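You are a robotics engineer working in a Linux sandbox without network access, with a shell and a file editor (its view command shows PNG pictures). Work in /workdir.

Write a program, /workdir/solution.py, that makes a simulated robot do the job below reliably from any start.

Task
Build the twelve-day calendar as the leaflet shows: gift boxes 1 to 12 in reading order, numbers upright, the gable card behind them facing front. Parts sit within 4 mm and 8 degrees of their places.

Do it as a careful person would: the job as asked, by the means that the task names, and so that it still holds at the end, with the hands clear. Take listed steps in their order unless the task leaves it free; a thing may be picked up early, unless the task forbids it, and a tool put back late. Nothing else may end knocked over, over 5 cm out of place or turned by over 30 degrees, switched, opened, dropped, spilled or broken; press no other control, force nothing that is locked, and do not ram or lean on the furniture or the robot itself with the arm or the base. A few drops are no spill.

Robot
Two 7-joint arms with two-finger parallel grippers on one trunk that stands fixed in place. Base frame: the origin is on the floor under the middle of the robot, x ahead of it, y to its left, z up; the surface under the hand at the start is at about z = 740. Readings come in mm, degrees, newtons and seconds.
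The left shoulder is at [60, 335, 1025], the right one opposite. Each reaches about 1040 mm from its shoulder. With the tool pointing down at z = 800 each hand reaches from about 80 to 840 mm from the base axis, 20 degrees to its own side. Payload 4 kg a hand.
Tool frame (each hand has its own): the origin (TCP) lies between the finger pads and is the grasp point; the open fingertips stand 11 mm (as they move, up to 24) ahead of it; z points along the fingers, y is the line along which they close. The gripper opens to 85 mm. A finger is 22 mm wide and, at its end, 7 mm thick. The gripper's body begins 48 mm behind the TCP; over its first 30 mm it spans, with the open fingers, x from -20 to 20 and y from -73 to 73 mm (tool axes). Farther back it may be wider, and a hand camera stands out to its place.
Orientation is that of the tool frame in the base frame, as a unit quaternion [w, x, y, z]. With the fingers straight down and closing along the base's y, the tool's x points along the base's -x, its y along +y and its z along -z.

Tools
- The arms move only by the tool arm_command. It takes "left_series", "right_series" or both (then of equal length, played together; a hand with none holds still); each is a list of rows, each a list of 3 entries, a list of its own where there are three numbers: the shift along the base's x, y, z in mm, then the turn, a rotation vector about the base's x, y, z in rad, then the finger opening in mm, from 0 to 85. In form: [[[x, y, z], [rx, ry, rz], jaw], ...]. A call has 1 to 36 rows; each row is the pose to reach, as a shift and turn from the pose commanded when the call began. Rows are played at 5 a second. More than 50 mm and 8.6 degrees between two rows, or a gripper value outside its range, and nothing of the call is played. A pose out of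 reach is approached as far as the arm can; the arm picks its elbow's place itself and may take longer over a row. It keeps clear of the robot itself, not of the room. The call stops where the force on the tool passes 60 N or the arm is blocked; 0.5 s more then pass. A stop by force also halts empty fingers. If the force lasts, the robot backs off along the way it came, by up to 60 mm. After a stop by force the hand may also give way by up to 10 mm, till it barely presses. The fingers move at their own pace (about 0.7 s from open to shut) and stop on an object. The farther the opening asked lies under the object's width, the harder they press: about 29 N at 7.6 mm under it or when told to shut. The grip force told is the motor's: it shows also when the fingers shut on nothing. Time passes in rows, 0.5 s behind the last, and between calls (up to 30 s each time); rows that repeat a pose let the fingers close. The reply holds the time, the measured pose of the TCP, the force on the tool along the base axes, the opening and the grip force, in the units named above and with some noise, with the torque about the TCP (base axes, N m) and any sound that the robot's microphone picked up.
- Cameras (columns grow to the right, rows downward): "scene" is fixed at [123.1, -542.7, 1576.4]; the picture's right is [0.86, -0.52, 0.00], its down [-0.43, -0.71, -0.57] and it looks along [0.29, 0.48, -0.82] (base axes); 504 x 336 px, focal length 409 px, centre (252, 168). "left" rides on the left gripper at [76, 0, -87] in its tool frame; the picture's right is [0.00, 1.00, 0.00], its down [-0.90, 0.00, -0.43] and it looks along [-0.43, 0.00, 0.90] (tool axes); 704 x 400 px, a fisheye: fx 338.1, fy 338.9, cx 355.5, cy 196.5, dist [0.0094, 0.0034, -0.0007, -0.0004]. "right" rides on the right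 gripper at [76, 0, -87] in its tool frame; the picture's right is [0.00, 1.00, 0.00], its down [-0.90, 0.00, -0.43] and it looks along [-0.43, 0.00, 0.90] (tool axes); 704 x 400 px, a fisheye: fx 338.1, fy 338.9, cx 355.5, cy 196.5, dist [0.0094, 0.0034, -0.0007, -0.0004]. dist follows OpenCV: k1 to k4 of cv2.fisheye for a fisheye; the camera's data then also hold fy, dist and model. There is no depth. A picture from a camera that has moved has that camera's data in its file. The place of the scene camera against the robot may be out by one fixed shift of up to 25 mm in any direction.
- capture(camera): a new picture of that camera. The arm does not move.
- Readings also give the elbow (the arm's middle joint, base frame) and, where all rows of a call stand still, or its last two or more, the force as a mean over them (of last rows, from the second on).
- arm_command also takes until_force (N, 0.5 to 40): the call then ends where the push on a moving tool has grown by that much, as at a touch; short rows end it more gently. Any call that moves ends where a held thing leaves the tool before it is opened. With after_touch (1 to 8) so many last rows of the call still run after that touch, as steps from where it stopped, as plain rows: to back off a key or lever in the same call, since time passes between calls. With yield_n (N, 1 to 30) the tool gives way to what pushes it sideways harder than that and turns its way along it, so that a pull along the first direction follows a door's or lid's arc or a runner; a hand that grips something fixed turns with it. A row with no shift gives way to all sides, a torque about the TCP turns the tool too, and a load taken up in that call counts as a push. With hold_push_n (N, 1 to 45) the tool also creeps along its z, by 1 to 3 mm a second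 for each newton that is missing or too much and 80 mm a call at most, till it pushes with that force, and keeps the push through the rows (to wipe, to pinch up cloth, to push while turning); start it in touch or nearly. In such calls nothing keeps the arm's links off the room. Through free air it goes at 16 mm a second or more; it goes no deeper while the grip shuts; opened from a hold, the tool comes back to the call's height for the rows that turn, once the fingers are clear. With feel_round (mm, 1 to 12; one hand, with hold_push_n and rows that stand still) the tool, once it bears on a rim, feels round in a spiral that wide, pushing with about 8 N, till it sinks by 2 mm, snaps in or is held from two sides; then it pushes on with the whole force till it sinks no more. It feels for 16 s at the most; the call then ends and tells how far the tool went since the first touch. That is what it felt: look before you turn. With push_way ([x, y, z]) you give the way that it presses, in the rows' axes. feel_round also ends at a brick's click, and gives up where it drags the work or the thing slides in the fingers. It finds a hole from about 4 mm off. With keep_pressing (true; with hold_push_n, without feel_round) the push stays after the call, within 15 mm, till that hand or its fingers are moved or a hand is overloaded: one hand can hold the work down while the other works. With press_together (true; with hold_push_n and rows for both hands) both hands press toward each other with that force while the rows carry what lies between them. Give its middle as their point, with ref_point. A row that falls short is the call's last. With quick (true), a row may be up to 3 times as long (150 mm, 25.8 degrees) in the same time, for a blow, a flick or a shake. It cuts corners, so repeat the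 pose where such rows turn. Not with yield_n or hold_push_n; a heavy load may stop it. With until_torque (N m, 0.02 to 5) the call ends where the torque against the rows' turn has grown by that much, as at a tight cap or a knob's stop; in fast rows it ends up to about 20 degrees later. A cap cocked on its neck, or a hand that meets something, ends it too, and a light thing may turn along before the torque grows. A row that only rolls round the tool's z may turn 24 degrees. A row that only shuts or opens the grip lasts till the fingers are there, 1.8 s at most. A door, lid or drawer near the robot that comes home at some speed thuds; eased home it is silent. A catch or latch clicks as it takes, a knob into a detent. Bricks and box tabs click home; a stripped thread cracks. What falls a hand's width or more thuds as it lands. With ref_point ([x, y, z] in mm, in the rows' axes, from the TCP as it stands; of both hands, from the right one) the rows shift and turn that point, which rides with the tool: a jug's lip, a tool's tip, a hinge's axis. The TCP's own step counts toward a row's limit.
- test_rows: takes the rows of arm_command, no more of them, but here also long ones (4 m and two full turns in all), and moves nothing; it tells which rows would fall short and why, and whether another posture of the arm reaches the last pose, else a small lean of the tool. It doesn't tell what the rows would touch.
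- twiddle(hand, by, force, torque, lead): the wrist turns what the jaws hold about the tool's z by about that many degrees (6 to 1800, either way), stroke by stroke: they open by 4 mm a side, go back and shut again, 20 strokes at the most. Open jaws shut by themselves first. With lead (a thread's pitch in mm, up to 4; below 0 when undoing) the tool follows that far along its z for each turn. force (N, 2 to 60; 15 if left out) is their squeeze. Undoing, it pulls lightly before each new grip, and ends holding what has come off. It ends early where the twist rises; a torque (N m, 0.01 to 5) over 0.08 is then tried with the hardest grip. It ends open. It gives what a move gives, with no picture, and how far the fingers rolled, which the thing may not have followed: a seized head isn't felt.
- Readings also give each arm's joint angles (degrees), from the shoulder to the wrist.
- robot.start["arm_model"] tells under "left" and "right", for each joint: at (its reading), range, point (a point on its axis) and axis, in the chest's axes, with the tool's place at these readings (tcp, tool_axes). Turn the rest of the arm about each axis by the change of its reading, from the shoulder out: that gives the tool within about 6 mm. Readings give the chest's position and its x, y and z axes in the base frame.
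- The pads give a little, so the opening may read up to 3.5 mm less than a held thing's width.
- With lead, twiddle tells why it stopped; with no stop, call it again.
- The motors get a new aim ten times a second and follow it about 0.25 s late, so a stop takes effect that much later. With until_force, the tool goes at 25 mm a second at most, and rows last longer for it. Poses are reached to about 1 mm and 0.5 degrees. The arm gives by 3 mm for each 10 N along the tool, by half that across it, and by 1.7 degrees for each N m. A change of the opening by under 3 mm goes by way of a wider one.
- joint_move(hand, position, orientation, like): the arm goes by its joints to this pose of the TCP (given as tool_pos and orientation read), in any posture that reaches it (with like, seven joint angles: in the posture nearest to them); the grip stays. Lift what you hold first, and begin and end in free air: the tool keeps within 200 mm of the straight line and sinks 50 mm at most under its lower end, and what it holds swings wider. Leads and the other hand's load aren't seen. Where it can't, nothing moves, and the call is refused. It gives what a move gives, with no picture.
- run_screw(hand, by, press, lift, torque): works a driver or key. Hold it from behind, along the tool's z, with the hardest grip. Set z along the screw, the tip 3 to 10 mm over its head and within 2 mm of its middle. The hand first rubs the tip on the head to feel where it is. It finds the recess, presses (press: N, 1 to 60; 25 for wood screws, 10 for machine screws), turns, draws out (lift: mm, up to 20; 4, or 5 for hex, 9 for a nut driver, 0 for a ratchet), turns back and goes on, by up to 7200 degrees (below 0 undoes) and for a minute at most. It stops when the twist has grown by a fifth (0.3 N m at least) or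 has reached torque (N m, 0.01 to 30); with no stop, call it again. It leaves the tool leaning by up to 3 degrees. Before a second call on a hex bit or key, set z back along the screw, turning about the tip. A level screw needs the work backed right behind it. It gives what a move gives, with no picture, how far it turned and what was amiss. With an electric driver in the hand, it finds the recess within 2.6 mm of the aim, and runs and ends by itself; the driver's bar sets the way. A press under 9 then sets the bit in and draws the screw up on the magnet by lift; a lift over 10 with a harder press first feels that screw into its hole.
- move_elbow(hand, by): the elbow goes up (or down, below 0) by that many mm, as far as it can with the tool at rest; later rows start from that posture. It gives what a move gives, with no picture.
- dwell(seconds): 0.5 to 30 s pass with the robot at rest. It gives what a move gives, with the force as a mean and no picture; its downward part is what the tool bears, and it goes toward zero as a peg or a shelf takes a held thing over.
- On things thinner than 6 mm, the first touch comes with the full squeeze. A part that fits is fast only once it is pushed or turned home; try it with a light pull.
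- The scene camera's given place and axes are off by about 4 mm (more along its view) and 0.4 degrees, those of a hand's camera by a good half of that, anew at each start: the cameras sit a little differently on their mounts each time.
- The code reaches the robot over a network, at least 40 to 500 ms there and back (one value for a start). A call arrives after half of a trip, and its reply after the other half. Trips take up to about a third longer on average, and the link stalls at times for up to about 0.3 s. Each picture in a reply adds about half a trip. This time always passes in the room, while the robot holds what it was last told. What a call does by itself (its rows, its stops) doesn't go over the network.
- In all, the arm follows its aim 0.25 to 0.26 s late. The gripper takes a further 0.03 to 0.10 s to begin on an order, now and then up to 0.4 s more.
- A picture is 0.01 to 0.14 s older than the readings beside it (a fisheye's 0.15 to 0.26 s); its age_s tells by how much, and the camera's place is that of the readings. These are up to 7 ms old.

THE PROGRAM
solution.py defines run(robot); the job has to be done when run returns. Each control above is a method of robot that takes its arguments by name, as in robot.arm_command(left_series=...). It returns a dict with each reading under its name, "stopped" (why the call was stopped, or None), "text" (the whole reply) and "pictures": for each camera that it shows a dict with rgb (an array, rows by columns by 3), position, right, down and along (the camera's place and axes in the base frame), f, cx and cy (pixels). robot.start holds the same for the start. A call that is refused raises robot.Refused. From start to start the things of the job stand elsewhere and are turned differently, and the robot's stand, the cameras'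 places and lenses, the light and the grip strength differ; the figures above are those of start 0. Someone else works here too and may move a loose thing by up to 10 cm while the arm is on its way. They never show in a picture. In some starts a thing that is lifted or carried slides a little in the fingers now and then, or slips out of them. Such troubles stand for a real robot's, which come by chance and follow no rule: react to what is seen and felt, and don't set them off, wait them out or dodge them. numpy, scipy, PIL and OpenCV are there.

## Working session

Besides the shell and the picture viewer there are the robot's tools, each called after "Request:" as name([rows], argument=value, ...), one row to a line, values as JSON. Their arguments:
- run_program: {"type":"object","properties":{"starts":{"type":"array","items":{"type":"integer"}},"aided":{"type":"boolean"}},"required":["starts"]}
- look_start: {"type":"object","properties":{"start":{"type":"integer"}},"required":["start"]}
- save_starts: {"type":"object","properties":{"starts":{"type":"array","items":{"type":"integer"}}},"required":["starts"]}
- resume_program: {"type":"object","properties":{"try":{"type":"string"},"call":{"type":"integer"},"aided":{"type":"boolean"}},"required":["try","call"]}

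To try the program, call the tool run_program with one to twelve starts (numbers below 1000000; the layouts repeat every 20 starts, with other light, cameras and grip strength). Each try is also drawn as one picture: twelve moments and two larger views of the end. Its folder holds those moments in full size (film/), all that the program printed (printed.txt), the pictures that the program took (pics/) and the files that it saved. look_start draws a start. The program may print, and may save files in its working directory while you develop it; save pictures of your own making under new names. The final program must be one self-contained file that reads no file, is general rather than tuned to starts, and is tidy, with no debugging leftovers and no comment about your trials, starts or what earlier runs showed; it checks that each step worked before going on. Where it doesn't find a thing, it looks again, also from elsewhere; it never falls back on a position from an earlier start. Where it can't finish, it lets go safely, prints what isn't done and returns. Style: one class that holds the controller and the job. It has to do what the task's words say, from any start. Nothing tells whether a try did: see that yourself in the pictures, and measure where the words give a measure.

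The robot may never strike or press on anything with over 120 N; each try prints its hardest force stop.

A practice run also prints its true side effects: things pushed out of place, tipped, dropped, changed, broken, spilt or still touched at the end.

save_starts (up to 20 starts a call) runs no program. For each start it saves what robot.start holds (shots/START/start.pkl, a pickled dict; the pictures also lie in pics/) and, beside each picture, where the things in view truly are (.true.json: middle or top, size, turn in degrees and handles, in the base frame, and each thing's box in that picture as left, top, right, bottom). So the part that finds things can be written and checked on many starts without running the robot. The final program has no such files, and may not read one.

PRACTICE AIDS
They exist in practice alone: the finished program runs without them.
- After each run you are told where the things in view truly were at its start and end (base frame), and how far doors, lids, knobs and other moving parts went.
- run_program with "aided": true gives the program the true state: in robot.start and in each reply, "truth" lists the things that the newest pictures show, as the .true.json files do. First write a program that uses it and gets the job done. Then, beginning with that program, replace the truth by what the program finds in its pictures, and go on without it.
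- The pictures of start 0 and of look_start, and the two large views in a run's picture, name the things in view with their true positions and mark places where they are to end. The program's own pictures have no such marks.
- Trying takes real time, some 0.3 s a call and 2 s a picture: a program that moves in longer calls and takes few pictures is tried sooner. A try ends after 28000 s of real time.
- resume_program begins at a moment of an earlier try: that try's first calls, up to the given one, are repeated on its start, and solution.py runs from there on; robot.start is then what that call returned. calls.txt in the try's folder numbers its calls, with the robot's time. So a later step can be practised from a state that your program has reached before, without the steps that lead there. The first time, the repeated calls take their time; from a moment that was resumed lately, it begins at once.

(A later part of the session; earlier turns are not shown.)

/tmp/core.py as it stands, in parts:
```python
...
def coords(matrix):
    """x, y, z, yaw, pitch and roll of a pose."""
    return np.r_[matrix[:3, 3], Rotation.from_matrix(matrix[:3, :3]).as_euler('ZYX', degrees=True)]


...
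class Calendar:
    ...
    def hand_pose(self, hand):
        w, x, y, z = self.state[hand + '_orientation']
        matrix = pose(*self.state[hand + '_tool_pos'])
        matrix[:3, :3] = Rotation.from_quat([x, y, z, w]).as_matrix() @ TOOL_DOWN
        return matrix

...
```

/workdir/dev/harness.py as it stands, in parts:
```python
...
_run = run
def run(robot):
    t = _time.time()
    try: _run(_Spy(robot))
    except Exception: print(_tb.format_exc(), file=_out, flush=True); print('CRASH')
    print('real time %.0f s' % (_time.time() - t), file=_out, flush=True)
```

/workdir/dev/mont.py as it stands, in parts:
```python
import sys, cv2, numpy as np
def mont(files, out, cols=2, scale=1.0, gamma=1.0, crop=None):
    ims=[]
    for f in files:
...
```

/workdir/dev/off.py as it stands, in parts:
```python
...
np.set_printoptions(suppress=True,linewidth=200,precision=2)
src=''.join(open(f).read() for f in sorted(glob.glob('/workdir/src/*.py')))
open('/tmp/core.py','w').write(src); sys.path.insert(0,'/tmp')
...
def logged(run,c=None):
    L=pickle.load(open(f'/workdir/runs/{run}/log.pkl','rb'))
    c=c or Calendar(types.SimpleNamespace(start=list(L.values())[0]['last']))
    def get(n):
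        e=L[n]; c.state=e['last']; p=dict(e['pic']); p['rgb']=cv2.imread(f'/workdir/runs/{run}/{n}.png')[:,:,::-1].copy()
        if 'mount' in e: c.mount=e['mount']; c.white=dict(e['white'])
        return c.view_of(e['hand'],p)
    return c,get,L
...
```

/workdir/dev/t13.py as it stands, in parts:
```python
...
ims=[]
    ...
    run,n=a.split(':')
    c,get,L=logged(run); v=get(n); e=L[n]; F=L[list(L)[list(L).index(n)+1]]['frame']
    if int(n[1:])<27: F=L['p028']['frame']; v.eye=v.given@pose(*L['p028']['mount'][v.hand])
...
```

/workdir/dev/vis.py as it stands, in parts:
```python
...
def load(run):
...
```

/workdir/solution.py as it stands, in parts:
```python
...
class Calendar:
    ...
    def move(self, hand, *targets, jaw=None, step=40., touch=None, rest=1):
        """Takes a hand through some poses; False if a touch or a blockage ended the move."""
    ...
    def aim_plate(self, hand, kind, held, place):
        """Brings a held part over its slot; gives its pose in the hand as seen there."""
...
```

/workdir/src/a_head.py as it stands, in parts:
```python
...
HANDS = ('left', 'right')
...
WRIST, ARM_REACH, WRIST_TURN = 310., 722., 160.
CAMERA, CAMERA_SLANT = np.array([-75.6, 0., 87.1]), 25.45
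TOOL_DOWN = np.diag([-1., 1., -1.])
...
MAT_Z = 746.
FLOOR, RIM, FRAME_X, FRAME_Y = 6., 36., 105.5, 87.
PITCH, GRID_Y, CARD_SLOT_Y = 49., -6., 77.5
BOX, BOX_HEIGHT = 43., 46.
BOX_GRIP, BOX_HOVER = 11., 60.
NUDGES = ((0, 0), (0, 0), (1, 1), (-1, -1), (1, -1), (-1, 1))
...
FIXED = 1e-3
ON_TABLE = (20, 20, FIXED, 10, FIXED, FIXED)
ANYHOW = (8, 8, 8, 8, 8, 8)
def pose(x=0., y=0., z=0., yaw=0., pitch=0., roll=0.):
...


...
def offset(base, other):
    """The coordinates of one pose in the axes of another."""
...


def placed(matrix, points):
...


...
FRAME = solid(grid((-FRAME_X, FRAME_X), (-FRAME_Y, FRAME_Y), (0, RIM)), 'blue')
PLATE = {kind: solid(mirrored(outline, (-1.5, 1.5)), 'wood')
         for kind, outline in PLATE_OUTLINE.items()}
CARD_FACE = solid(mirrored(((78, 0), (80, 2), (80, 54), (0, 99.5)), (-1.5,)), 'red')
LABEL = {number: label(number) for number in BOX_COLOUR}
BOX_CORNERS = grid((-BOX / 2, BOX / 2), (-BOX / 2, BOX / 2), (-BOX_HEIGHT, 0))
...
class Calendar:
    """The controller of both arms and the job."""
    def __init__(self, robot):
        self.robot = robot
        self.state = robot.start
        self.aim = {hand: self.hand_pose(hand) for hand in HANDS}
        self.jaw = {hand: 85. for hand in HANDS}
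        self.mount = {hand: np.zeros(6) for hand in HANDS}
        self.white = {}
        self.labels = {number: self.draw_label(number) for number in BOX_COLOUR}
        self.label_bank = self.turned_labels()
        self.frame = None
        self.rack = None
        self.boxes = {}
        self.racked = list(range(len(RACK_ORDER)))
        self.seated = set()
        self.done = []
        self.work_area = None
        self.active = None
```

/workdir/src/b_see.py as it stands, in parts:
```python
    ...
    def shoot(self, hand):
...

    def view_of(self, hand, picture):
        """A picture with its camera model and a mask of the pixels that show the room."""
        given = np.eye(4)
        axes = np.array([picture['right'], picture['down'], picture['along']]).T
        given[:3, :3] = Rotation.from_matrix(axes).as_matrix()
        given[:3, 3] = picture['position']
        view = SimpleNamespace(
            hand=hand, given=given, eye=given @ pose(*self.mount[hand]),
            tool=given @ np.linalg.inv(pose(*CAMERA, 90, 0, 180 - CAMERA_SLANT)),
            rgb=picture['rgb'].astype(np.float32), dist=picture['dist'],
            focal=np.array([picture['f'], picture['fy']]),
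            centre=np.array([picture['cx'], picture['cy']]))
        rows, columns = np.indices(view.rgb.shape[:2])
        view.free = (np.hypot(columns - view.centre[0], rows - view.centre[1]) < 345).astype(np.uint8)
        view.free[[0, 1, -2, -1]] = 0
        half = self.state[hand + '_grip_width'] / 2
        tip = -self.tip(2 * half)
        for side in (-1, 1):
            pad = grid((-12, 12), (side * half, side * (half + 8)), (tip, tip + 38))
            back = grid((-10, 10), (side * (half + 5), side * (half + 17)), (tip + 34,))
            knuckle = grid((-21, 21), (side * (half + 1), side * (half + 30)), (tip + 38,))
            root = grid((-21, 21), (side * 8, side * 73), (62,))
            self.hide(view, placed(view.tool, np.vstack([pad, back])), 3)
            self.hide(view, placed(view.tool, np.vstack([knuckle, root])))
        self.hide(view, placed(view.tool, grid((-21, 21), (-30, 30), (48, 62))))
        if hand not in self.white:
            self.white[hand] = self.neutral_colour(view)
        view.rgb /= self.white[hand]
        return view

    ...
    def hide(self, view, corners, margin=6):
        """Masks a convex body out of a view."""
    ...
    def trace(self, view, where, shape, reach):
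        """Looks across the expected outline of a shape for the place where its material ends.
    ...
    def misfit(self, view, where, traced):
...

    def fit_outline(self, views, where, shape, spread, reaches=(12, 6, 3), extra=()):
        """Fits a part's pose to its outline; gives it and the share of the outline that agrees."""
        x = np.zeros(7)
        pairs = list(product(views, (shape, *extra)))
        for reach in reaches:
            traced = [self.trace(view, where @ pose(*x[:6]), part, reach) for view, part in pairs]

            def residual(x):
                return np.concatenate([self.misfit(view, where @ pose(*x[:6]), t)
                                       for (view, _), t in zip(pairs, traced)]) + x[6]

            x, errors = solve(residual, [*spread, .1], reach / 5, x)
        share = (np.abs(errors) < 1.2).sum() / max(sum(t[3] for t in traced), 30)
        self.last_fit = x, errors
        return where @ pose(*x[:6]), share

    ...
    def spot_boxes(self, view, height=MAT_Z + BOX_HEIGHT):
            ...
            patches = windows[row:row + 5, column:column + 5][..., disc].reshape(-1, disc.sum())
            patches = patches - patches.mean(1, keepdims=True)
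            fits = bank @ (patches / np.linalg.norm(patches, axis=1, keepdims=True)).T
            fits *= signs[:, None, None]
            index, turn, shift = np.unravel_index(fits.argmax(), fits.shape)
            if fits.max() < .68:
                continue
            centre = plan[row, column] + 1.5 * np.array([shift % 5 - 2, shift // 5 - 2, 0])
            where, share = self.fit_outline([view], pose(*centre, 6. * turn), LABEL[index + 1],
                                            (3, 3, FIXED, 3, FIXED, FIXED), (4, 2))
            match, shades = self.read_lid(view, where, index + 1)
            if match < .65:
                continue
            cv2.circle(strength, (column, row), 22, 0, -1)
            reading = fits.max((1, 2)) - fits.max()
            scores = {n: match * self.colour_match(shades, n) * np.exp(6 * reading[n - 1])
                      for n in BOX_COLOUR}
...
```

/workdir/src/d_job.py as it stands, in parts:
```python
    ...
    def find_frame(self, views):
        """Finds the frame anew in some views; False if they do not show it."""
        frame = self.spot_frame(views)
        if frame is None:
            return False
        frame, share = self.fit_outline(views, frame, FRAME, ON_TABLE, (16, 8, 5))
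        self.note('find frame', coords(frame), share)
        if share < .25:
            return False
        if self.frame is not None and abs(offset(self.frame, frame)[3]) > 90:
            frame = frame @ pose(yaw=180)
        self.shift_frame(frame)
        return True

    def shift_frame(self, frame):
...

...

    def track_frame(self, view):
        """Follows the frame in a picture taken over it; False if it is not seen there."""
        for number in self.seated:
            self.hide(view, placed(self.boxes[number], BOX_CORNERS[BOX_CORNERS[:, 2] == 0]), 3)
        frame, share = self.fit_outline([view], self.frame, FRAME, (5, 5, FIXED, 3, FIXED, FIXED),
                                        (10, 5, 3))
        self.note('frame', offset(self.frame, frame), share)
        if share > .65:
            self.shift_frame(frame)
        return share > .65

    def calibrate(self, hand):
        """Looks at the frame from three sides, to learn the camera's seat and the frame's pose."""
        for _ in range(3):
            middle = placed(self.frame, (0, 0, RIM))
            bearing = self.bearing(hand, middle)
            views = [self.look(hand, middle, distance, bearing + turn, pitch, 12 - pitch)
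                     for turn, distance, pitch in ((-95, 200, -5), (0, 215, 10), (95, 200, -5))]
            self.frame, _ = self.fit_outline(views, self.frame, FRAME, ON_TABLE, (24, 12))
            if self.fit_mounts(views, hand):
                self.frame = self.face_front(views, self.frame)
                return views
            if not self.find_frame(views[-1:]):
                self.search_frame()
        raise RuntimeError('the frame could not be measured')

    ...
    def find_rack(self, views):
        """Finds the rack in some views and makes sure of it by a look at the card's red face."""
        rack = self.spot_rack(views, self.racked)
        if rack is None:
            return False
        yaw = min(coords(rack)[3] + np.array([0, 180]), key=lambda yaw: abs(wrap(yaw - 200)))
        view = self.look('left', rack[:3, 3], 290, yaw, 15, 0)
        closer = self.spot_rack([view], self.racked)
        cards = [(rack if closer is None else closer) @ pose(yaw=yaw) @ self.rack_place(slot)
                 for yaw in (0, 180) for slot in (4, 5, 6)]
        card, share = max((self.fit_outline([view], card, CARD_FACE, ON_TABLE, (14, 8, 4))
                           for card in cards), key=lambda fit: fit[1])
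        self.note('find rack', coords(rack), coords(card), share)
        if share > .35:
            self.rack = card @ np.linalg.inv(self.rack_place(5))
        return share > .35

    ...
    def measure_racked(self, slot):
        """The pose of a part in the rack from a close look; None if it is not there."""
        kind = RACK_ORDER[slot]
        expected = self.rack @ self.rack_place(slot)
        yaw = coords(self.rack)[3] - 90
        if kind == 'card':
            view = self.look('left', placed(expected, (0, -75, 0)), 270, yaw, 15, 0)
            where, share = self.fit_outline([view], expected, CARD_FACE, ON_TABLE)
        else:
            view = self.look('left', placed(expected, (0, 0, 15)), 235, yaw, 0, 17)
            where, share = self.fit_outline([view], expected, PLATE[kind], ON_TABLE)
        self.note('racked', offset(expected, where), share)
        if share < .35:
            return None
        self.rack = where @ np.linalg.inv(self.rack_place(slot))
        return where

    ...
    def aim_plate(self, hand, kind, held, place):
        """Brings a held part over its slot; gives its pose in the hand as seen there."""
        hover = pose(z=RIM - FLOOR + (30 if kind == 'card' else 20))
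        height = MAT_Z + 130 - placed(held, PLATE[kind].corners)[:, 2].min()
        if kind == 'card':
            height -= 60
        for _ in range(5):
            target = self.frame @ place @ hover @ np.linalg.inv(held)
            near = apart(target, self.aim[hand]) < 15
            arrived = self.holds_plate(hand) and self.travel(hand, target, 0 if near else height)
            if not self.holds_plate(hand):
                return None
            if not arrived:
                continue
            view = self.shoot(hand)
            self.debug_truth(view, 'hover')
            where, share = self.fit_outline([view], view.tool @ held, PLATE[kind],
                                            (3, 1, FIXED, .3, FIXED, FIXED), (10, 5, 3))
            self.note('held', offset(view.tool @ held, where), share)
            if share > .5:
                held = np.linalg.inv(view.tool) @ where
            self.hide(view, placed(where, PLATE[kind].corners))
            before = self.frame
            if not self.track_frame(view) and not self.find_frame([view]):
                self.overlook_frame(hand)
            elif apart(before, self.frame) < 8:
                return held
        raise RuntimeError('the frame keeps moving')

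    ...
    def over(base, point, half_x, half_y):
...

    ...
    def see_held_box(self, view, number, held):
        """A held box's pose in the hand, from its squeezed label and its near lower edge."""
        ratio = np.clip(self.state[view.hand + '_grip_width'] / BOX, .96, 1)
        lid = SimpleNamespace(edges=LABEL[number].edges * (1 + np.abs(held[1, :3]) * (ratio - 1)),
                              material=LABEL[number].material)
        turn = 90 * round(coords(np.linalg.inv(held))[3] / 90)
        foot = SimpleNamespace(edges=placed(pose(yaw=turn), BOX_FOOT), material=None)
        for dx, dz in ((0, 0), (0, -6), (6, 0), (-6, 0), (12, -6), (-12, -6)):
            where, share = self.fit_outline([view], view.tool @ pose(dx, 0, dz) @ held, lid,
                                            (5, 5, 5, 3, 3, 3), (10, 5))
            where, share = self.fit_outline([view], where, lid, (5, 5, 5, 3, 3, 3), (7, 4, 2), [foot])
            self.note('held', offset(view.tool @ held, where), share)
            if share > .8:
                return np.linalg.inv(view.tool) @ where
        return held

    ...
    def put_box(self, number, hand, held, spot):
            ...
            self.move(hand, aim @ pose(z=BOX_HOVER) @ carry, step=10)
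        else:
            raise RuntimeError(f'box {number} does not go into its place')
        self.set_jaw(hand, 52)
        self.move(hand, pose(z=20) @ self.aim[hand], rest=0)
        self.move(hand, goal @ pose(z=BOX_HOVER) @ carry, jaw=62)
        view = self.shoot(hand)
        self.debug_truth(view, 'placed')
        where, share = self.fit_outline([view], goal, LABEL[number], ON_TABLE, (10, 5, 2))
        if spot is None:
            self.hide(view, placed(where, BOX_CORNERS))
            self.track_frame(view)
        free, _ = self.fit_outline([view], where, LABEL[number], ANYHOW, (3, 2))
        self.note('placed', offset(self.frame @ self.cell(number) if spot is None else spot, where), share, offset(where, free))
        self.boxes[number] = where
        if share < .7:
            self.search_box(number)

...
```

View /workdir/view/m.png

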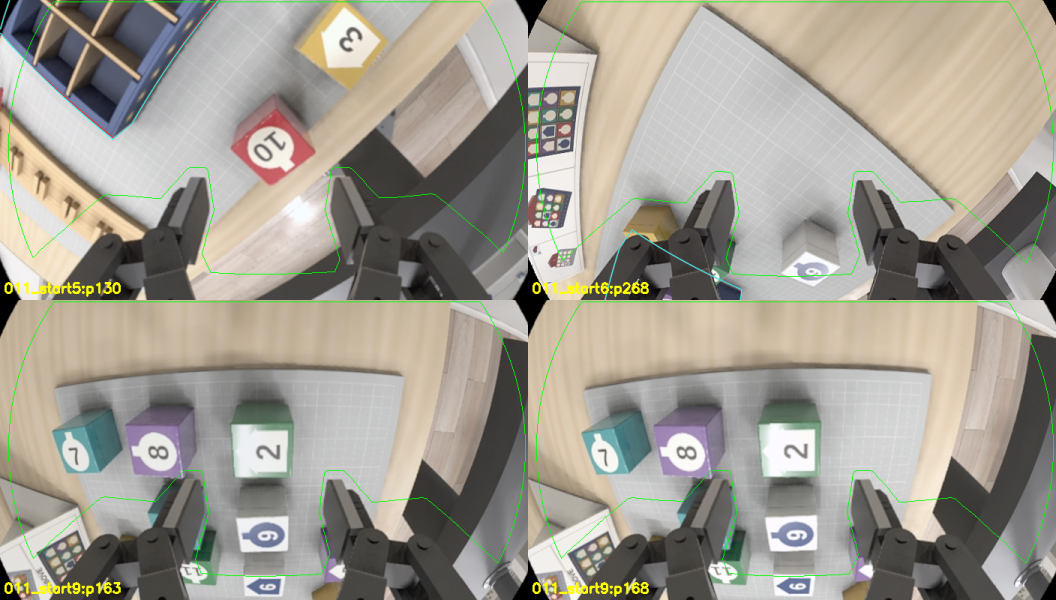

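```bash
cd /workdir/dev; sed -i "s/F=L\[list(L)\[list(L).index(n)+1\]\]\['frame'\]/F=e['frame']/" t13.py; python3 t13.py 011_start4:p021 011_start4:p036 011_start10:p055 011_start8:p117 && echo ok
```

```text
ok
```

View /workdir/view/m.png

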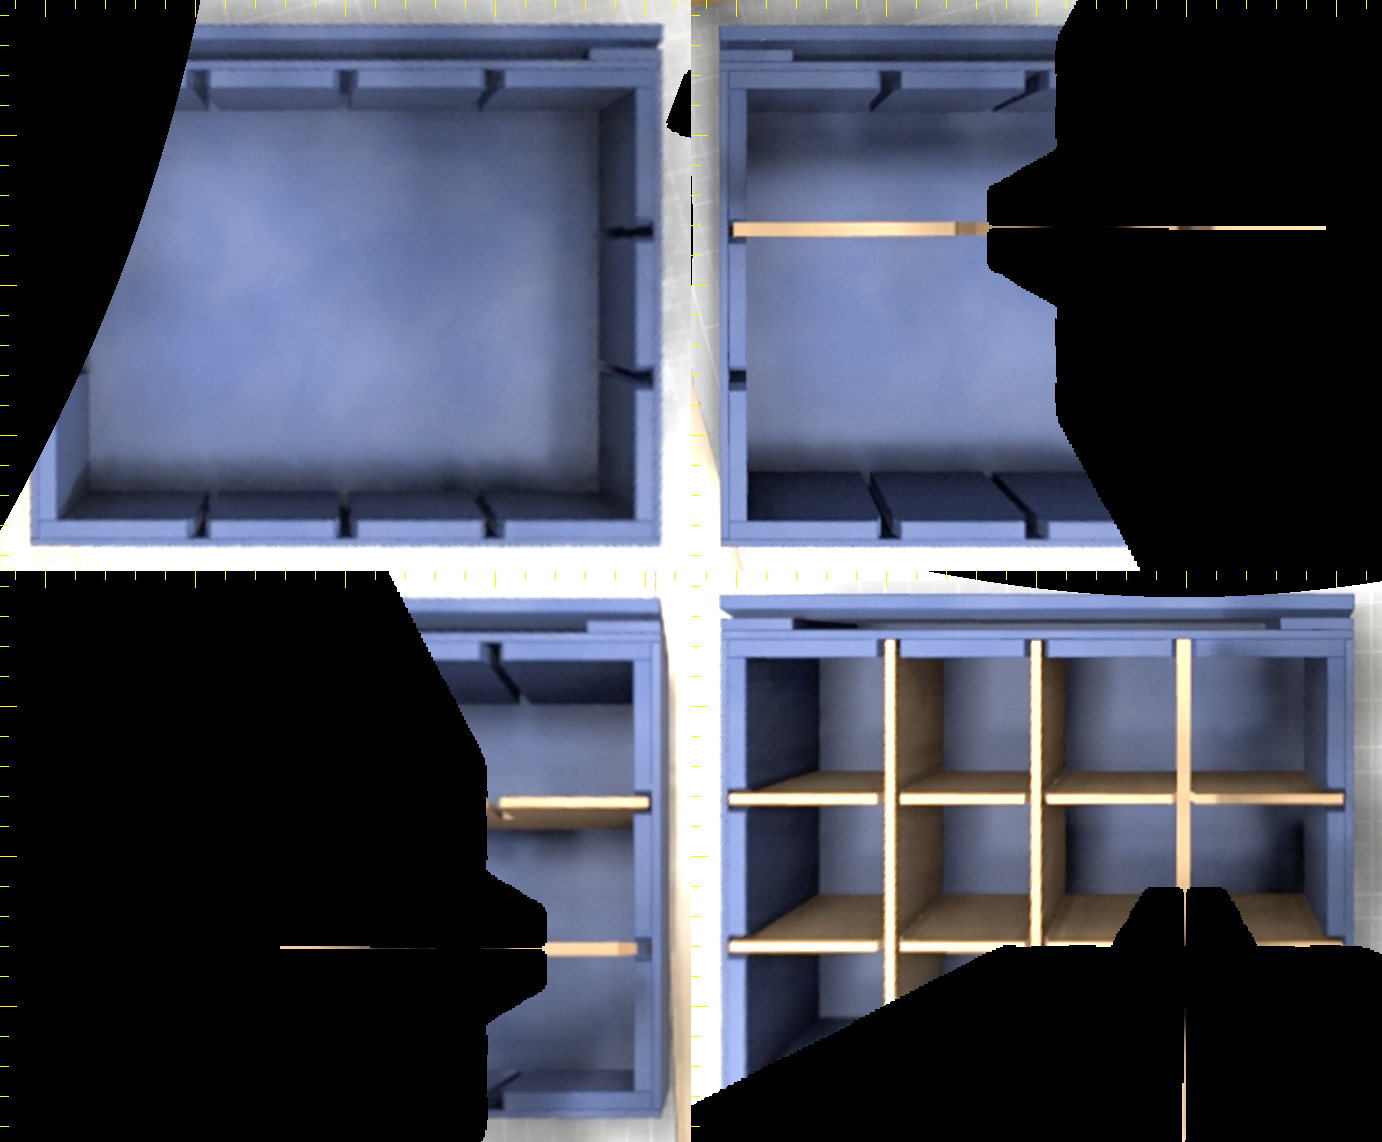

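```bash
cd /workdir; cp -r src dev/src_v2; python3 - <<'E'
import re
p='src/a_head.py'; s=open(p).read()
s=s.replace("""PITCH, GRID_Y, CARD_SLOT_Y = 49., -6., 77.5
""","""PITCH, GRID_Y, CARD_SLOT_Y = 49., -6., 77.5
CELL = 46.
""")
s=s.replace("""        self.seated = set()
""","""        self.seated = set()
        self.walls = {(0, 0), (0, 4), (1, 0), (1, 3)}
""")
open(p,'w').write(s)
p='src/d_job.py'; s=open(p).read()
a=s.index("    def track_frame"); b=s.index("    def calibrate")
s=s[:a]+'''    def frame_edges(self, view, axis):
        """The top edges of the frame, and of the dividers in it, that lie across one of its axes."""
        counts, middle = (4, 3), np.array([0, GRID_Y, RIM])
        across, along = np.eye(3)[axis], np.eye(3)[1 - axis]
        inner, outer = [], []
        for side in (-1, 1):
            run = np.outer((-1, 1), np.cross((0, 0, 1), side * across))
            for k, j in product(range(counts[axis]), range(counts[1 - axis])):
                if (axis, k + (side > 0)) in self.walls:
                    cell = (k - (counts[axis] - 1) / 2) * across + (j - (counts[1 - axis] - 1) / 2) * along
                    inner.append(middle + PITCH * cell + side * across * CELL / 2 + run * 20)
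            half = np.array([FRAME_X, FRAME_Y, 0])
            if side * offset(self.frame, view.eye)[axis] < half[axis]:
                outer.append((0, 0, RIM) + half * (side * across - run))
        return [SimpleNamespace(edges=np.array(edges), material=material)
                for edges, material in ((inner, 'pale'), (outer, 'blue'))]

    def track_frame(self, view):
        """Follows small shifts of the frame in a close picture; False if it is not seen there."""
        for number in self.seated:
            self.hide(view, placed(self.boxes[number], BOX_CORNERS * [1, 1, .35]), 1)
        edges = [self.frame_edges(view, axis) for axis in (0, 1)]
        frame, _ = self.fit_outline([view], self.frame, sum(edges, []), (2, 2, FIXED, 1, FIXED, FIXED),
                                    (6, 4, 2))
        shift = offset(self.frame, frame)
        agree, seen = np.array([self.support([view], frame, shapes) for shapes in edges]).T
        self.note('frame', shift, agree, seen)
        if agree.sum() < 40 or ((seen > 30) & (agree < .4 * seen)).any():
            return False
        shift[:2] *= agree > 12
        self.shift_frame(self.frame @ pose(*shift))
        return True

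'''+s[b:]
s=s.replace("view.tool @ held, PLATE[kind],","view.tool @ held, [PLATE[kind]],")
s=s.replace("frame, FRAME, ON_TABLE","frame, [FRAME], ON_TABLE").replace("card, CARD_FACE, ON_TABLE","card, [CARD_FACE], ON_TABLE").replace("expected, CARD_FACE,","expected, [CARD_FACE],").replace("expected, PLATE[kind],","expected, [PLATE[kind]],")
s=s.replace("@ held, lid,","@ held, [lid],").replace("where, lid, (5, 5, 5, 3, 3, 3), (7, 4, 2), [foot])","where, [lid, foot], (5, 5, 5, 3, 3, 3), (7, 4, 2))").replace("LABEL[number], ON_TABLE","[LABEL[number]], ON_TABLE").replace("LABEL[number], ANYHOW","[LABEL[number]], ANYHOW")
open(p,'w').write(s)
p='src/b_see.py'; s=open(p).read()
s=s.replace('''    def fit_outline(self, views, where, shape, spread, reaches=(12, 6, 3), extra=()):''','''    def support(self, views, where, shapes):
        """How many points of some outlines are seen where a pose has them, and how many are in view."""
        agree = in_view = 0
        for view, shape in product(views, shapes):
            traced = self.trace(view, where, shape, 2)
            agree += (np.abs(self.misfit(view, where, traced)) < 1.2).sum()
            in_view += traced[3]
        return agree, in_view

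    def fit_outline(self, views, where, shapes, spread, reaches=(12, 6, 3)):''').replace("pairs = list(product(views, (shape, *extra)))","pairs = list(product(views, shapes))").replace("6. * turn), LABEL[index + 1],","6. * turn), [LABEL[index + 1]],").replace("        self.last_fit = x, errors\n","")
open(p,'w').write(s)
E
cat > dev/t14.py <<'E'
from off import *
import re
rng=np.random.default_rng(0)
last=[None]
def note(s,*a): last[0]=a
Calendar.note=note
allr=[]
for run in sys.argv[1:]:
    c,get,L=logged(run)
    lines=open(f'/workdir/runs/{run}/out.txt').read().split('\n')
    for l in lines:
        m=re.match(r'#(\d+) \d+s frame \[',l)
        if not m: continue
        n='p%03d'%int(m[1]); e=L[n]; T=e['truth']
        fr=[t for t in T if 'frame' in t['name']]
        if not fr or fr[0]['tilt']>1: continue
        F=pose(*fr[0]['centre'][:2],MAT_Z,fr[0]['yaw'])
        res=[]
        for trial in range(3):
            v=get(n); c.walls={(0,0),(0,4),(1,0),(1,3)}; c.seated=set(); c.boxes={}
            for t in T:
                p=placed(np.linalg.inv(F),t['centre'])
                if abs(p[0])>110 or abs(p[1])>90:continue
                if 'long' in t['name'] and p[2]<24: c.walls.add((1,2 if p[1]>0 else 1))
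                if 'short' in t['name'] and p[2]<24: c.walls.add((0,int(round(p[0]/49))+2))
                if 'divider' in t['name'] and p[2]>40: c.hide(v,placed(pose(*t['centre'],t['yaw'])@pose(z=-15),PLATE[t['name'].split()[0]].corners))
                if 'card' in t['name']: c.hide(v,placed(pose(*t['centre'],t['yaw'])@pose(z=-54),PLATE['card'].corners))
            for k,w in e['boxes'].items():
                if c.over(F,w[:3,3],100,90): c.seated.add(k); c.boxes[k]=w
            if 30<e['last'][v.hand+'_grip_width']<46: c.hide(v,placed(v.tool@pose(z=-10.8),BOX_CORNERS))
            elif 55<e['last'][v.hand+'_grip_width']: c.hide(v,placed(v.tool@pose(z=-70.8),BOX_CORNERS*[1,1,.35]),2)
            c.frame=F@pose(*(rng.uniform(-1.5,1.5,2)*(trial>0)),0,rng.uniform(-.4,.4)*(trial>0))
            ok=c.track_frame(v); res.append(np.r_[offset(F,c.frame)[[0,1,3]],ok,last[0][2],last[0][3]])
        res=np.array(res); allr.append(res[0])
        if not res[:,3].all() or np.ptp(res[:,:2],axis=0).max()>.5 or np.abs(res[0,:2]).max()>1.6 or res[0,4:6].min()<20: print(run,n,res[0],np.ptp(res[:,:3],axis=0),res[:,3].sum())
allr=np.array(allr); print(len(allr),allr[:,:3].mean(0),allr[:,:3].std(0),np.percentile(allr[:,4:6]/np.maximum(allr[:,6:8],1),[2,10,50],axis=0))
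E
cd dev; time python3 t14.py 011_start4 011_start5 011_start6 011_start7 011_start8 011_start9 011_start10 011_start11 010_start1 010_start2 010_start3
```

```text
011_start4 p051 [ 0.  0.  0.  0. 29.  0. 52. 96.] [2.05 2.49 0.18] 0.0
011_start6 p306 [  0.06  -0.66   0.29   1.   119.    67.   152.    92.  ] [0.44 1.42 0.78] 3.0
011_start7 p074 [ -1.96   0.41  -0.08   1.   113.   320.   202.   410.  ] [0. 0. 0.] 3.0
011_start9 p127 [ -2.07   0.89   0.08   1.   353.   407.   357.   417.  ] [0. 0. 0.] 3.0
011_start9 p369 [-0.62  0.51  0.1   1.   14.   83.   14.   83.  ] [0. 0. 0.] 3.0
011_start11 p201 [  1.79  -0.73  -0.34   1.   149.   129.   184.   195.  ] [0. 0. 0.] 3.0
011_start11 p321 [ 1.24 -0.55 -0.2   1.   46.   18.   45.   26.  ] [0.   0.01 0.01] 3.0
010_start2 p159 [ -1.03  -1.69   0.27   1.   178.   222.   180.   226.  ] [0. 0. 0.] 3.0
212 [-0.02  0.02 -0.02] [0.8  0.67 0.34] [[0.56 0.66]
 [0.8  0.77]
 [0.97 0.99]]
real	0m37.418s
user	0m36.604s
sys	0m0.808s
```

```bash
cd /workdir/dev; cat > t15.py <<'E'
from off import *
c,get,L=logged(sys.argv[1])
for n in list(L)[10:34]:
    v=get(n); H=c.hand_pose(v.hand)
    print(n,v.hand[0],'%.0f'%L[n]['last']['clock'],coords(H)[:4].round(0),'base d',(H[:3,3]-v.tool[:3,3]).round(2),'tool',offset(v.tool,H).round(2))
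E
python3 t15.py 011_start9
```

```text
p028 l 61 [ 542.  261.  922. -178.] base d [ 0.28 -0.59  0.5 ] tool [-0.26  0.59  0.5  -0.04 -0.03 -0.17]
p036 l 75 [ 589.   78.  840. -178.] base d [ 0.46 -0.64  0.21] tool [-0.44  0.65  0.2  -0.    0.03 -0.11]
p047 l 90 [ 563.   74.  832. -179.] base d [ 0.29 -0.23  0.18] tool [-0.29  0.24  0.18 -0.07 -0.06 -0.08]
p050 l 93 [ 595.  263.  923. -178.] base d [ 0.67 -0.49  0.2 ] tool [-0.65  0.52  0.2  -0.04  0.04 -0.07]
p058 l 107 [ 633.   30.  847. -178.] base d [ 0.26 -0.37  0.23] tool [-0.24  0.38  0.23 -0.13 -0.03 -0.13]
p071 l 126 [ 564.   24.  837. -178.] base d [ 0.12 -0.28  0.28] tool [-0.12  0.28  0.28  0.01  0.06 -0.2 ]
p074 l 129 [ 490.  260.  918. -178.] base d [ 0.06 -0.48  0.4 ] tool [-0.05  0.48  0.4  -0.03 -0.04 -0.07]
p082 l 142 [510.  50. 842.  92.] base d [ 0.32 -0.26  0.28] tool [-0.28 -0.31  0.28  0.01 -0.06  0.12]
p094 l 161 [509.  52. 834.  92.] base d [ 0.51 -0.22  0.21] tool [-0.24 -0.5   0.21 -0.12 -0.09  0.1 ]
p097 l 165 [ 439.  257.  921. -178.] base d [ 0.2  -0.16  0.3 ] tool [-0.2   0.17  0.3   0.01  0.03 -0.06]
p105 l 178 [560.  51. 841.  92.] base d [ 0.53 -0.62  0.29] tool [-0.64 -0.5   0.29 -0.02 -0.06  0.04]
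p116 l 193 [557.  53. 834.  92.] base d [ 0.12 -0.39  0.52] tool [-0.39 -0.1   0.52 -0.11 -0.04  0.1 ]
p119 l 198 [ 390.  254.  922. -178.] base d [ 0.37 -0.44 -0.12] tool [-0.35  0.45 -0.12 -0.08  0.01  0.03]
p127 l 211 [612.  57. 842.  92.] base d [ 0.56 -0.55  0.29] tool [-0.57 -0.54  0.29 -0.02 -0.06  0.  ]
p140 l 230 [607.  58. 835.  92.] base d [ 0.11 -0.27 -0.52] tool [-0.27 -0.1  -0.52 -0.01 -0.07  0.19]
p144 r 239 [ 656. -245.  862.   87.] base d [0.38 0.09 0.07] tool [ 0.11 -0.37  0.07 -0.05 -0.05  0.11]
p150 r 248 [ 488.  101.  868. -178.] base d [ 0.15 -0.22 -0.4 ] tool [-0.14  0.23 -0.4  -0.01  0.   -0.08]
p160 r 258 [ 488.  103.  870. -178.] base d [0.29 0.23 0.19] tool [-0.3  -0.22  0.2  -0.06  0.07 -0.19]
p163 r 263 [ 496. -334.  863.   92.] base d [ 0.17  0.01 -0.19] tool [ 0.01 -0.17 -0.19  0.04 -0.09  0.05]
p166 r 267 [ 590. -418.  990. -180.] base d [-0.03 -0.08 -0.18] tool [ 0.05  0.08 -0.18 -0.02 -0.02 -0.05]
p168 r 271 [ 495. -333.  864.   91.] base d [ 0.4   0.16 -0.19] tool [ 0.16 -0.41 -0.19 -0.08 -0.08  0.01]
p171 r 275 [ 590. -418.  988. -180.] base d [ 0.25  0.04 -0.37] tool [-0.2  -0.04 -0.41  0.04  0.03 -0.05]
p173 r 279 [ 497. -332.  863.   91.] base d [ 0.52 -0.02  0.27] tool [-0.03 -0.52  0.27 -0.04 -0.07 -0.  ]
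p179 r 288 [ 535.  101.  867. -178.] base d [-0.3   0.28 -0.32] tool [ 0.29 -0.29 -0.32 -0.09 -0.02 -0.13]
```

```bash
cd /workdir; python3 - <<'E'
p='src/b_see.py'; s=open(p).read()
s=s.replace("            tool=given @ np.linalg.inv(pose(*CAMERA, 90, 0, 180 - CAMERA_SLANT)),\n","            tool=self.hand_pose(hand),\n")
open(p,'w').write(s)
p='src/a_head.py'; s=open(p).read()
s=s.replace("CAMERA, CAMERA_SLANT = np.array([-75.6, 0., 87.1]), 25.45","CAMERA = np.array([-75.6, 0., 87.1])")
open(p,'w').write(s)
E
cat > dev/mkexp.py <<'E'
# usage: mkexp.py run picture expfile  -> solution.py that restores the state logged at that picture and runs exp(c)
import sys,pickle,glob,numpy as np
run,n,f=sys.argv[1:4]
e=pickle.load(open(f'/workdir/runs/{run}/log.pkl','rb'))[n]
st={k:e[k] for k in e if k in('mount','white','frame','rack','boxes','walls','seated','racked','work_area')}
np.set_printoptions(precision=8,threshold=100000)
src=''.join(open(x).read() for x in sorted(glob.glob('/workdir/src/*.py')))
src+='\nfrom numpy import array,float32\nSTATE='+repr(st)+'\n'+open(f).read()
src+='''
def run(robot):
    c=Calendar(robot); c.__dict__.update(STATE); c.active=%r
    for h in HANDS:
        w=robot.start[h+'_grip_width']; c.jaw[h]=0. if w<5 else 30. if 38<w<45 and robot.start[h+'_grip_force']>5 else float(min(w,85))
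    exp(c)
'''%e['hand']
open('/workdir/solution.py','w').write(src+open('/workdir/dev/harness.py').read())
E
cat > dev/e1.py <<'E'
def exp(c, kind='long', place=pose(0, GRID_Y + PITCH / 2, FLOOR), held=pose(25,0,-39)):
    hand='left'
    if abs(offset(c.frame@place, c.hand_pose(hand)@held)[3])>90: place=place@pose(yaw=180)
    def feel(tag):
        c.move(hand, c.aim[hand], rest=3)
        R=(c.frame@place)[:3,:3]
        c.note('   ',tag,offset(c.frame@place,c.hand_pose(hand)@held),'F',np.array(c.state[hand+'_contact_force'])@R,'100T',100*np.array(c.state[hand+'_torque'])@R)
    for d in ((0,0,0,0),(2,0,0,0),(-2,0,0,0),(0,2,0,0),(0,-2,0,0),(1.5,1.5,0,.5),(3,0,0,0),(0,3,0,0),(-3,-2,0,0),(4,0,0,0),(0,4.5,0,0)):
        held=c.aim_plate(hand,kind,held,place)
        if [t for t in _G.truth if 'frame' in t['name'] and t['tilt']>1]: c.note('frame lifted'); return
        goal,carry=c.frame@place@pose(*d),np.linalg.inv(held)
        c.note('=== trial',np.array(d))
        c.move(hand,goal@pose(z=35)@carry); feel('above')
        zs=np.arange(34,22,-.4); a=np.radians(60*np.arange(len(zs)))
        ok=c.move(hand,*[goal@pose(2*np.cos(t),2*np.sin(t),z)@carry for t,z in zip(a,zs)],goal@pose(z=22)@carry,touch=8)
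        feel('wiggled %s'%ok)
        c.debug_truth(c.shoot(hand),'in')
        if ok and d[0]<2.5 and d[1]<2.5:
            ok=c.move(hand,goal@pose(z=-2)@carry,step=3,touch=8); feel('down')
        c.move(hand,pose(z=40)@c.aim[hand],step=5); feel('up')
E
python3 dev/mkexp.py 011_start4 p036 dev/e1.py; python3 -m py_compile solution.py
```

```text
(no output)
```

Request:
resume_program(try="011_start4", call=36, aided=true)

```text
start 4: the program ran to its end; ended at 293 s after 113 calls; force stops 0; side effects: days long0 is still touched; picture: runs/012_start4/film.png
truly, at the start (base frame, mm): calendar frame middle [532.0, 9.0, 764.0], turned 164.0 degrees; long divider middle [517.0, 281.0, 773.0], turned -91.0 degrees; long divider middle [567.0, 281.0, 773.0], turned -91.0 degrees; short divider middle [367.0, 284.0, 773.0], turned -91.0 degrees; short divider middle [417.0, 283.0, 773.0], turned -91.0 degrees; short divider middle [467.0, 282.0, 773.0], turned -91.0 degrees; gable card middle [617.0, 280.0, 812.0], turned -91.0 degrees; gift box middle [600.0, -230.0, 769.0], turned -96.0 degrees; gift box middle [439.0, -308.0, 769.0], turned -91.0 degrees; gift box middle [369.0, -109.0, 769.0], turned 88.0 degrees; gift box middle [520.0, -229.0, 769.0], turned -92.0 degrees; gift box middle [356.0, -171.0, 769.0], turned -87.0 degrees; gift box middle [441.0, -148.0, 769.0], turned -93.0 degrees; gift box middle [599.0, -310.0, 769.0], turned -178.0 degrees; gift box middle [519.0, -309.0, 769.0], turned -94.0 degrees; gift box middle [440.0, -228.0, 769.0], turned -89.0 degrees
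truly, at the end (base frame, mm): calendar frame middle [535.0, 5.0, 764.0], turned 164.0 degrees; long divider middle [528.0, -20.0, 836.0], turned 163.0 degrees; long divider middle [568.0, 281.0, 773.0], turned -91.0 degrees; short divider middle [368.0, 283.0, 773.0], turned -91.0 degrees; short divider middle [418.0, 283.0, 773.0], turned -91.0 degrees; short divider middle [468.0, 282.0, 773.0], turned -91.0 degrees; gable card middle [618.0, 280.0, 812.0], turned -91.0 degrees; gift box middle [600.0, -230.0, 769.0], turned -96.0 degrees; gift box middle [439.0, -308.0, 769.0], turned -91.0 degrees; gift box middle [369.0, -109.0, 769.0], turned 88.0 degrees; gift box middle [520.0, -229.0, 769.0], turned -92.0 degrees; gift box middle [356.0, -171.0, 769.0], turned -87.0 degrees; gift box middle [441.0, -148.0, 769.0], turned -93.0 degrees; gift box middle [599.0, -310.0, 769.0], turned -178.0 degrees; gift box middle [519.0, -309.0, 769.0], turned -94.0 degrees; gift box middle [440.0, -228.0, 769.0], turned -89.0 degrees
```

```bash
cd /workdir; cat > dev/ex.sh <<'E'
grep -v 's held\|s frame\|above\|T hover\| up \[' $1/out.txt | sed 's/^#[0-9]* [0-9]*s *//; s/ divider in hand/ h/; s/frame err.*//; s/\.00//' | cut -c1-150
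E
bash dev/ex.sh runs/012_start4; grep 'above' runs/012_start4/out.txt | head -4
```

```text
=== trial [0.0 0.0 0.0 0.0]
wiggled True [-0.6 -0.5 22.2 0.1 -0.2 0.0] F [-0.0 -0.3 -0.2] 100T [-1.9 -0.6 0.0]
T in long h [24.1 0.1 -25.2] in frame [-0.2 18.7 42.0] yaw 0 tilt 0 
down [-0.9 0.4 0.8 0.1 0.3 0.2] F [0.3 -1.1 4.5] 100T [-7.8 -5.4 -1.0]
=== trial [2.0 0.0 0.0 0.0]
wiggled True [2.8 -0.2 22.5 0.0 0.1 -0.1] F [0.5 0.4 -0.3] 100T [-1.4 -2.5 0.0]
T in long h [24.2 -0.3 -24.5] in frame [0.8 19.0 43.0] yaw 0 tilt 0 
down [1.5 0.1 1.0 0.0 0.1 -0.0] F [0.5 -0.3 1.0] 100T [0.4 2.2 -2.0]
=== trial [-2.0 0.0 0.0 0.0]
wiggled True [-1.9 -1.3 22.1 -0.0 0.1 -0.1] F [1.1 -0.9 -0.4] 100T [-3.2 0.1 2.0]
T in long h [24.3 -0.5 -25.1] in frame [-0.2 18.7 42.0] yaw 0 tilt 0 
down [-2.5 -0.5 1.1 -0.0 0.1 -0.0] F [1.0 -1.0 4.5] 100T [-3.2 -7.1 -7.0]
=== trial [0.0 2.0 0.0 0.0]
wiggled True [0.4 1.5 23.2 0.1 0.1 -0.0] F [0.3 0.1 -0.3] 100T [-0.8 2.9 4.0]
T in long h [24.6 0.2 -25.2] in frame [0.8 19.0 43.0] yaw 0 tilt 0 
down [-0.6 1.8 0.7 0.1 0.2 -0.1] F [1.2 -1.4 6.7] 100T [-4.2 -32.4 -3.0]
=== trial [0.0 -2.0 0.0 0.0]
wiggled True [0.2 -2.7 20.9 -0.0 0.1 -0.0] F [0.8 0.3 0.0] 100T [2.9 0.8 1.0]
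T in long h [24.7 -0.0 -24.9] in frame [0.1 17.7 41.0] yaw 0 tilt 0 
down [0.3 -1.6 0.8 -0.0 0.1 -0.0] F [1.8 -2.0 4.4] 100T [-3.0 25.1 1.0]
=== trial [1.5 1.5 0.0 0.5]
wiggled True [0.6 0.6 21.6 0.7 0.1 -0.1] F [0.1 -0.8 0.3] 100T [-0.5 1.9 1.0]
T in long h [24.4 0.3 -24.6] in frame [-0.1 19.6 42.0] yaw 0 tilt 0 
down [1.4 1.1 0.5 0.5 0.2 -0.1] F [0.5 -2.8 4.9] 100T [-5.9 24.3 -2.0]
=== trial [3.0 0.0 0.0 0.0]
wiggled True [1.8 -0.7 21.2 0.1 -0.1 0.2] F [0.1 -0.5 -1.0] 100T [3.4 -1.1 -2.0]
T in long h [24.1 0.3 -24.2] in frame [-0.8 18.4 42.0] yaw 0 tilt 0 
=== trial [0.0 3.0 0.0 0.0]
wiggled True [0.9 3.8 23.4 0.1 -0.7 0.3] F [-0.4 -0.1 3.0] 100T [-0.4 -32.3 -2.0]
T in long h [24.0 -0.4 -23.4] in frame [1.5 20.2 45.0] yaw 1 tilt 4 
=== trial [-3.0 -2.0 0.0 0.0]
wiggled True [-1.2 -2.0 22.4 0.0 0.0 0.1] F [-0.3 0.2 1.5] 100T [2.3 -7.7 10.0]
T in long h [24.4 0.0 -23.4] in frame [1.1 18.0 44.0] yaw 0 tilt 3 
down [-3.8 -1.9 1.7 0.0 0.7 0.0] F [-0.9 0.0 0.2] 100T [-3.8 -1.1 1.0]
=== trial [4.0 0.0 0.0 0.0]
wiggled True [3.8 -1.1 23.5 0.2 -0.6 -0.0] F [-1.2 0.3 2.8] 100T [3.0 -31.4 2.0]
T in long h [24.7 0.0 -23.5] in frame [6.2 18.4 45.0] yaw 0 tilt 3 
=== trial [0.0 4.5 0.0 0.0]
wiggled False [-0.2 6.3 29.8 -0.2 0.6 -0.2] F [-0.1 -0.2 0.4] 100T [1.5 -1.6 1.0]
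T in long h [25.0 0.4 -23.8] in frame [0.8 26.2 51.0] yaw -1 tilt 0 
real time 408 s
#4 84s     above [-1.0 -0.2 36.2 -0.4 -0.1 -0.5] F [0.3 0.1 -0.5] 100T [-1.0 -0.3 1.0]
#15 105s     above [1.5 -0.8 33.7 0.0 0.1 -0.0] F [-0.2 -0.3 -0.2] 100T [0.0 0.0 0.0]
#26 127s     above [-2.6 1.1 34.3 -0.0 0.1 -0.0] F [0.6 -0.6 0.1] 100T [1.4 2.5 -4.0]
#37 148s     above [-0.4 1.8 34.1 0.1 0.1 -0.0] F [0.5 0.0 -0.4] 100T [-1.2 0.7 0.0]
```

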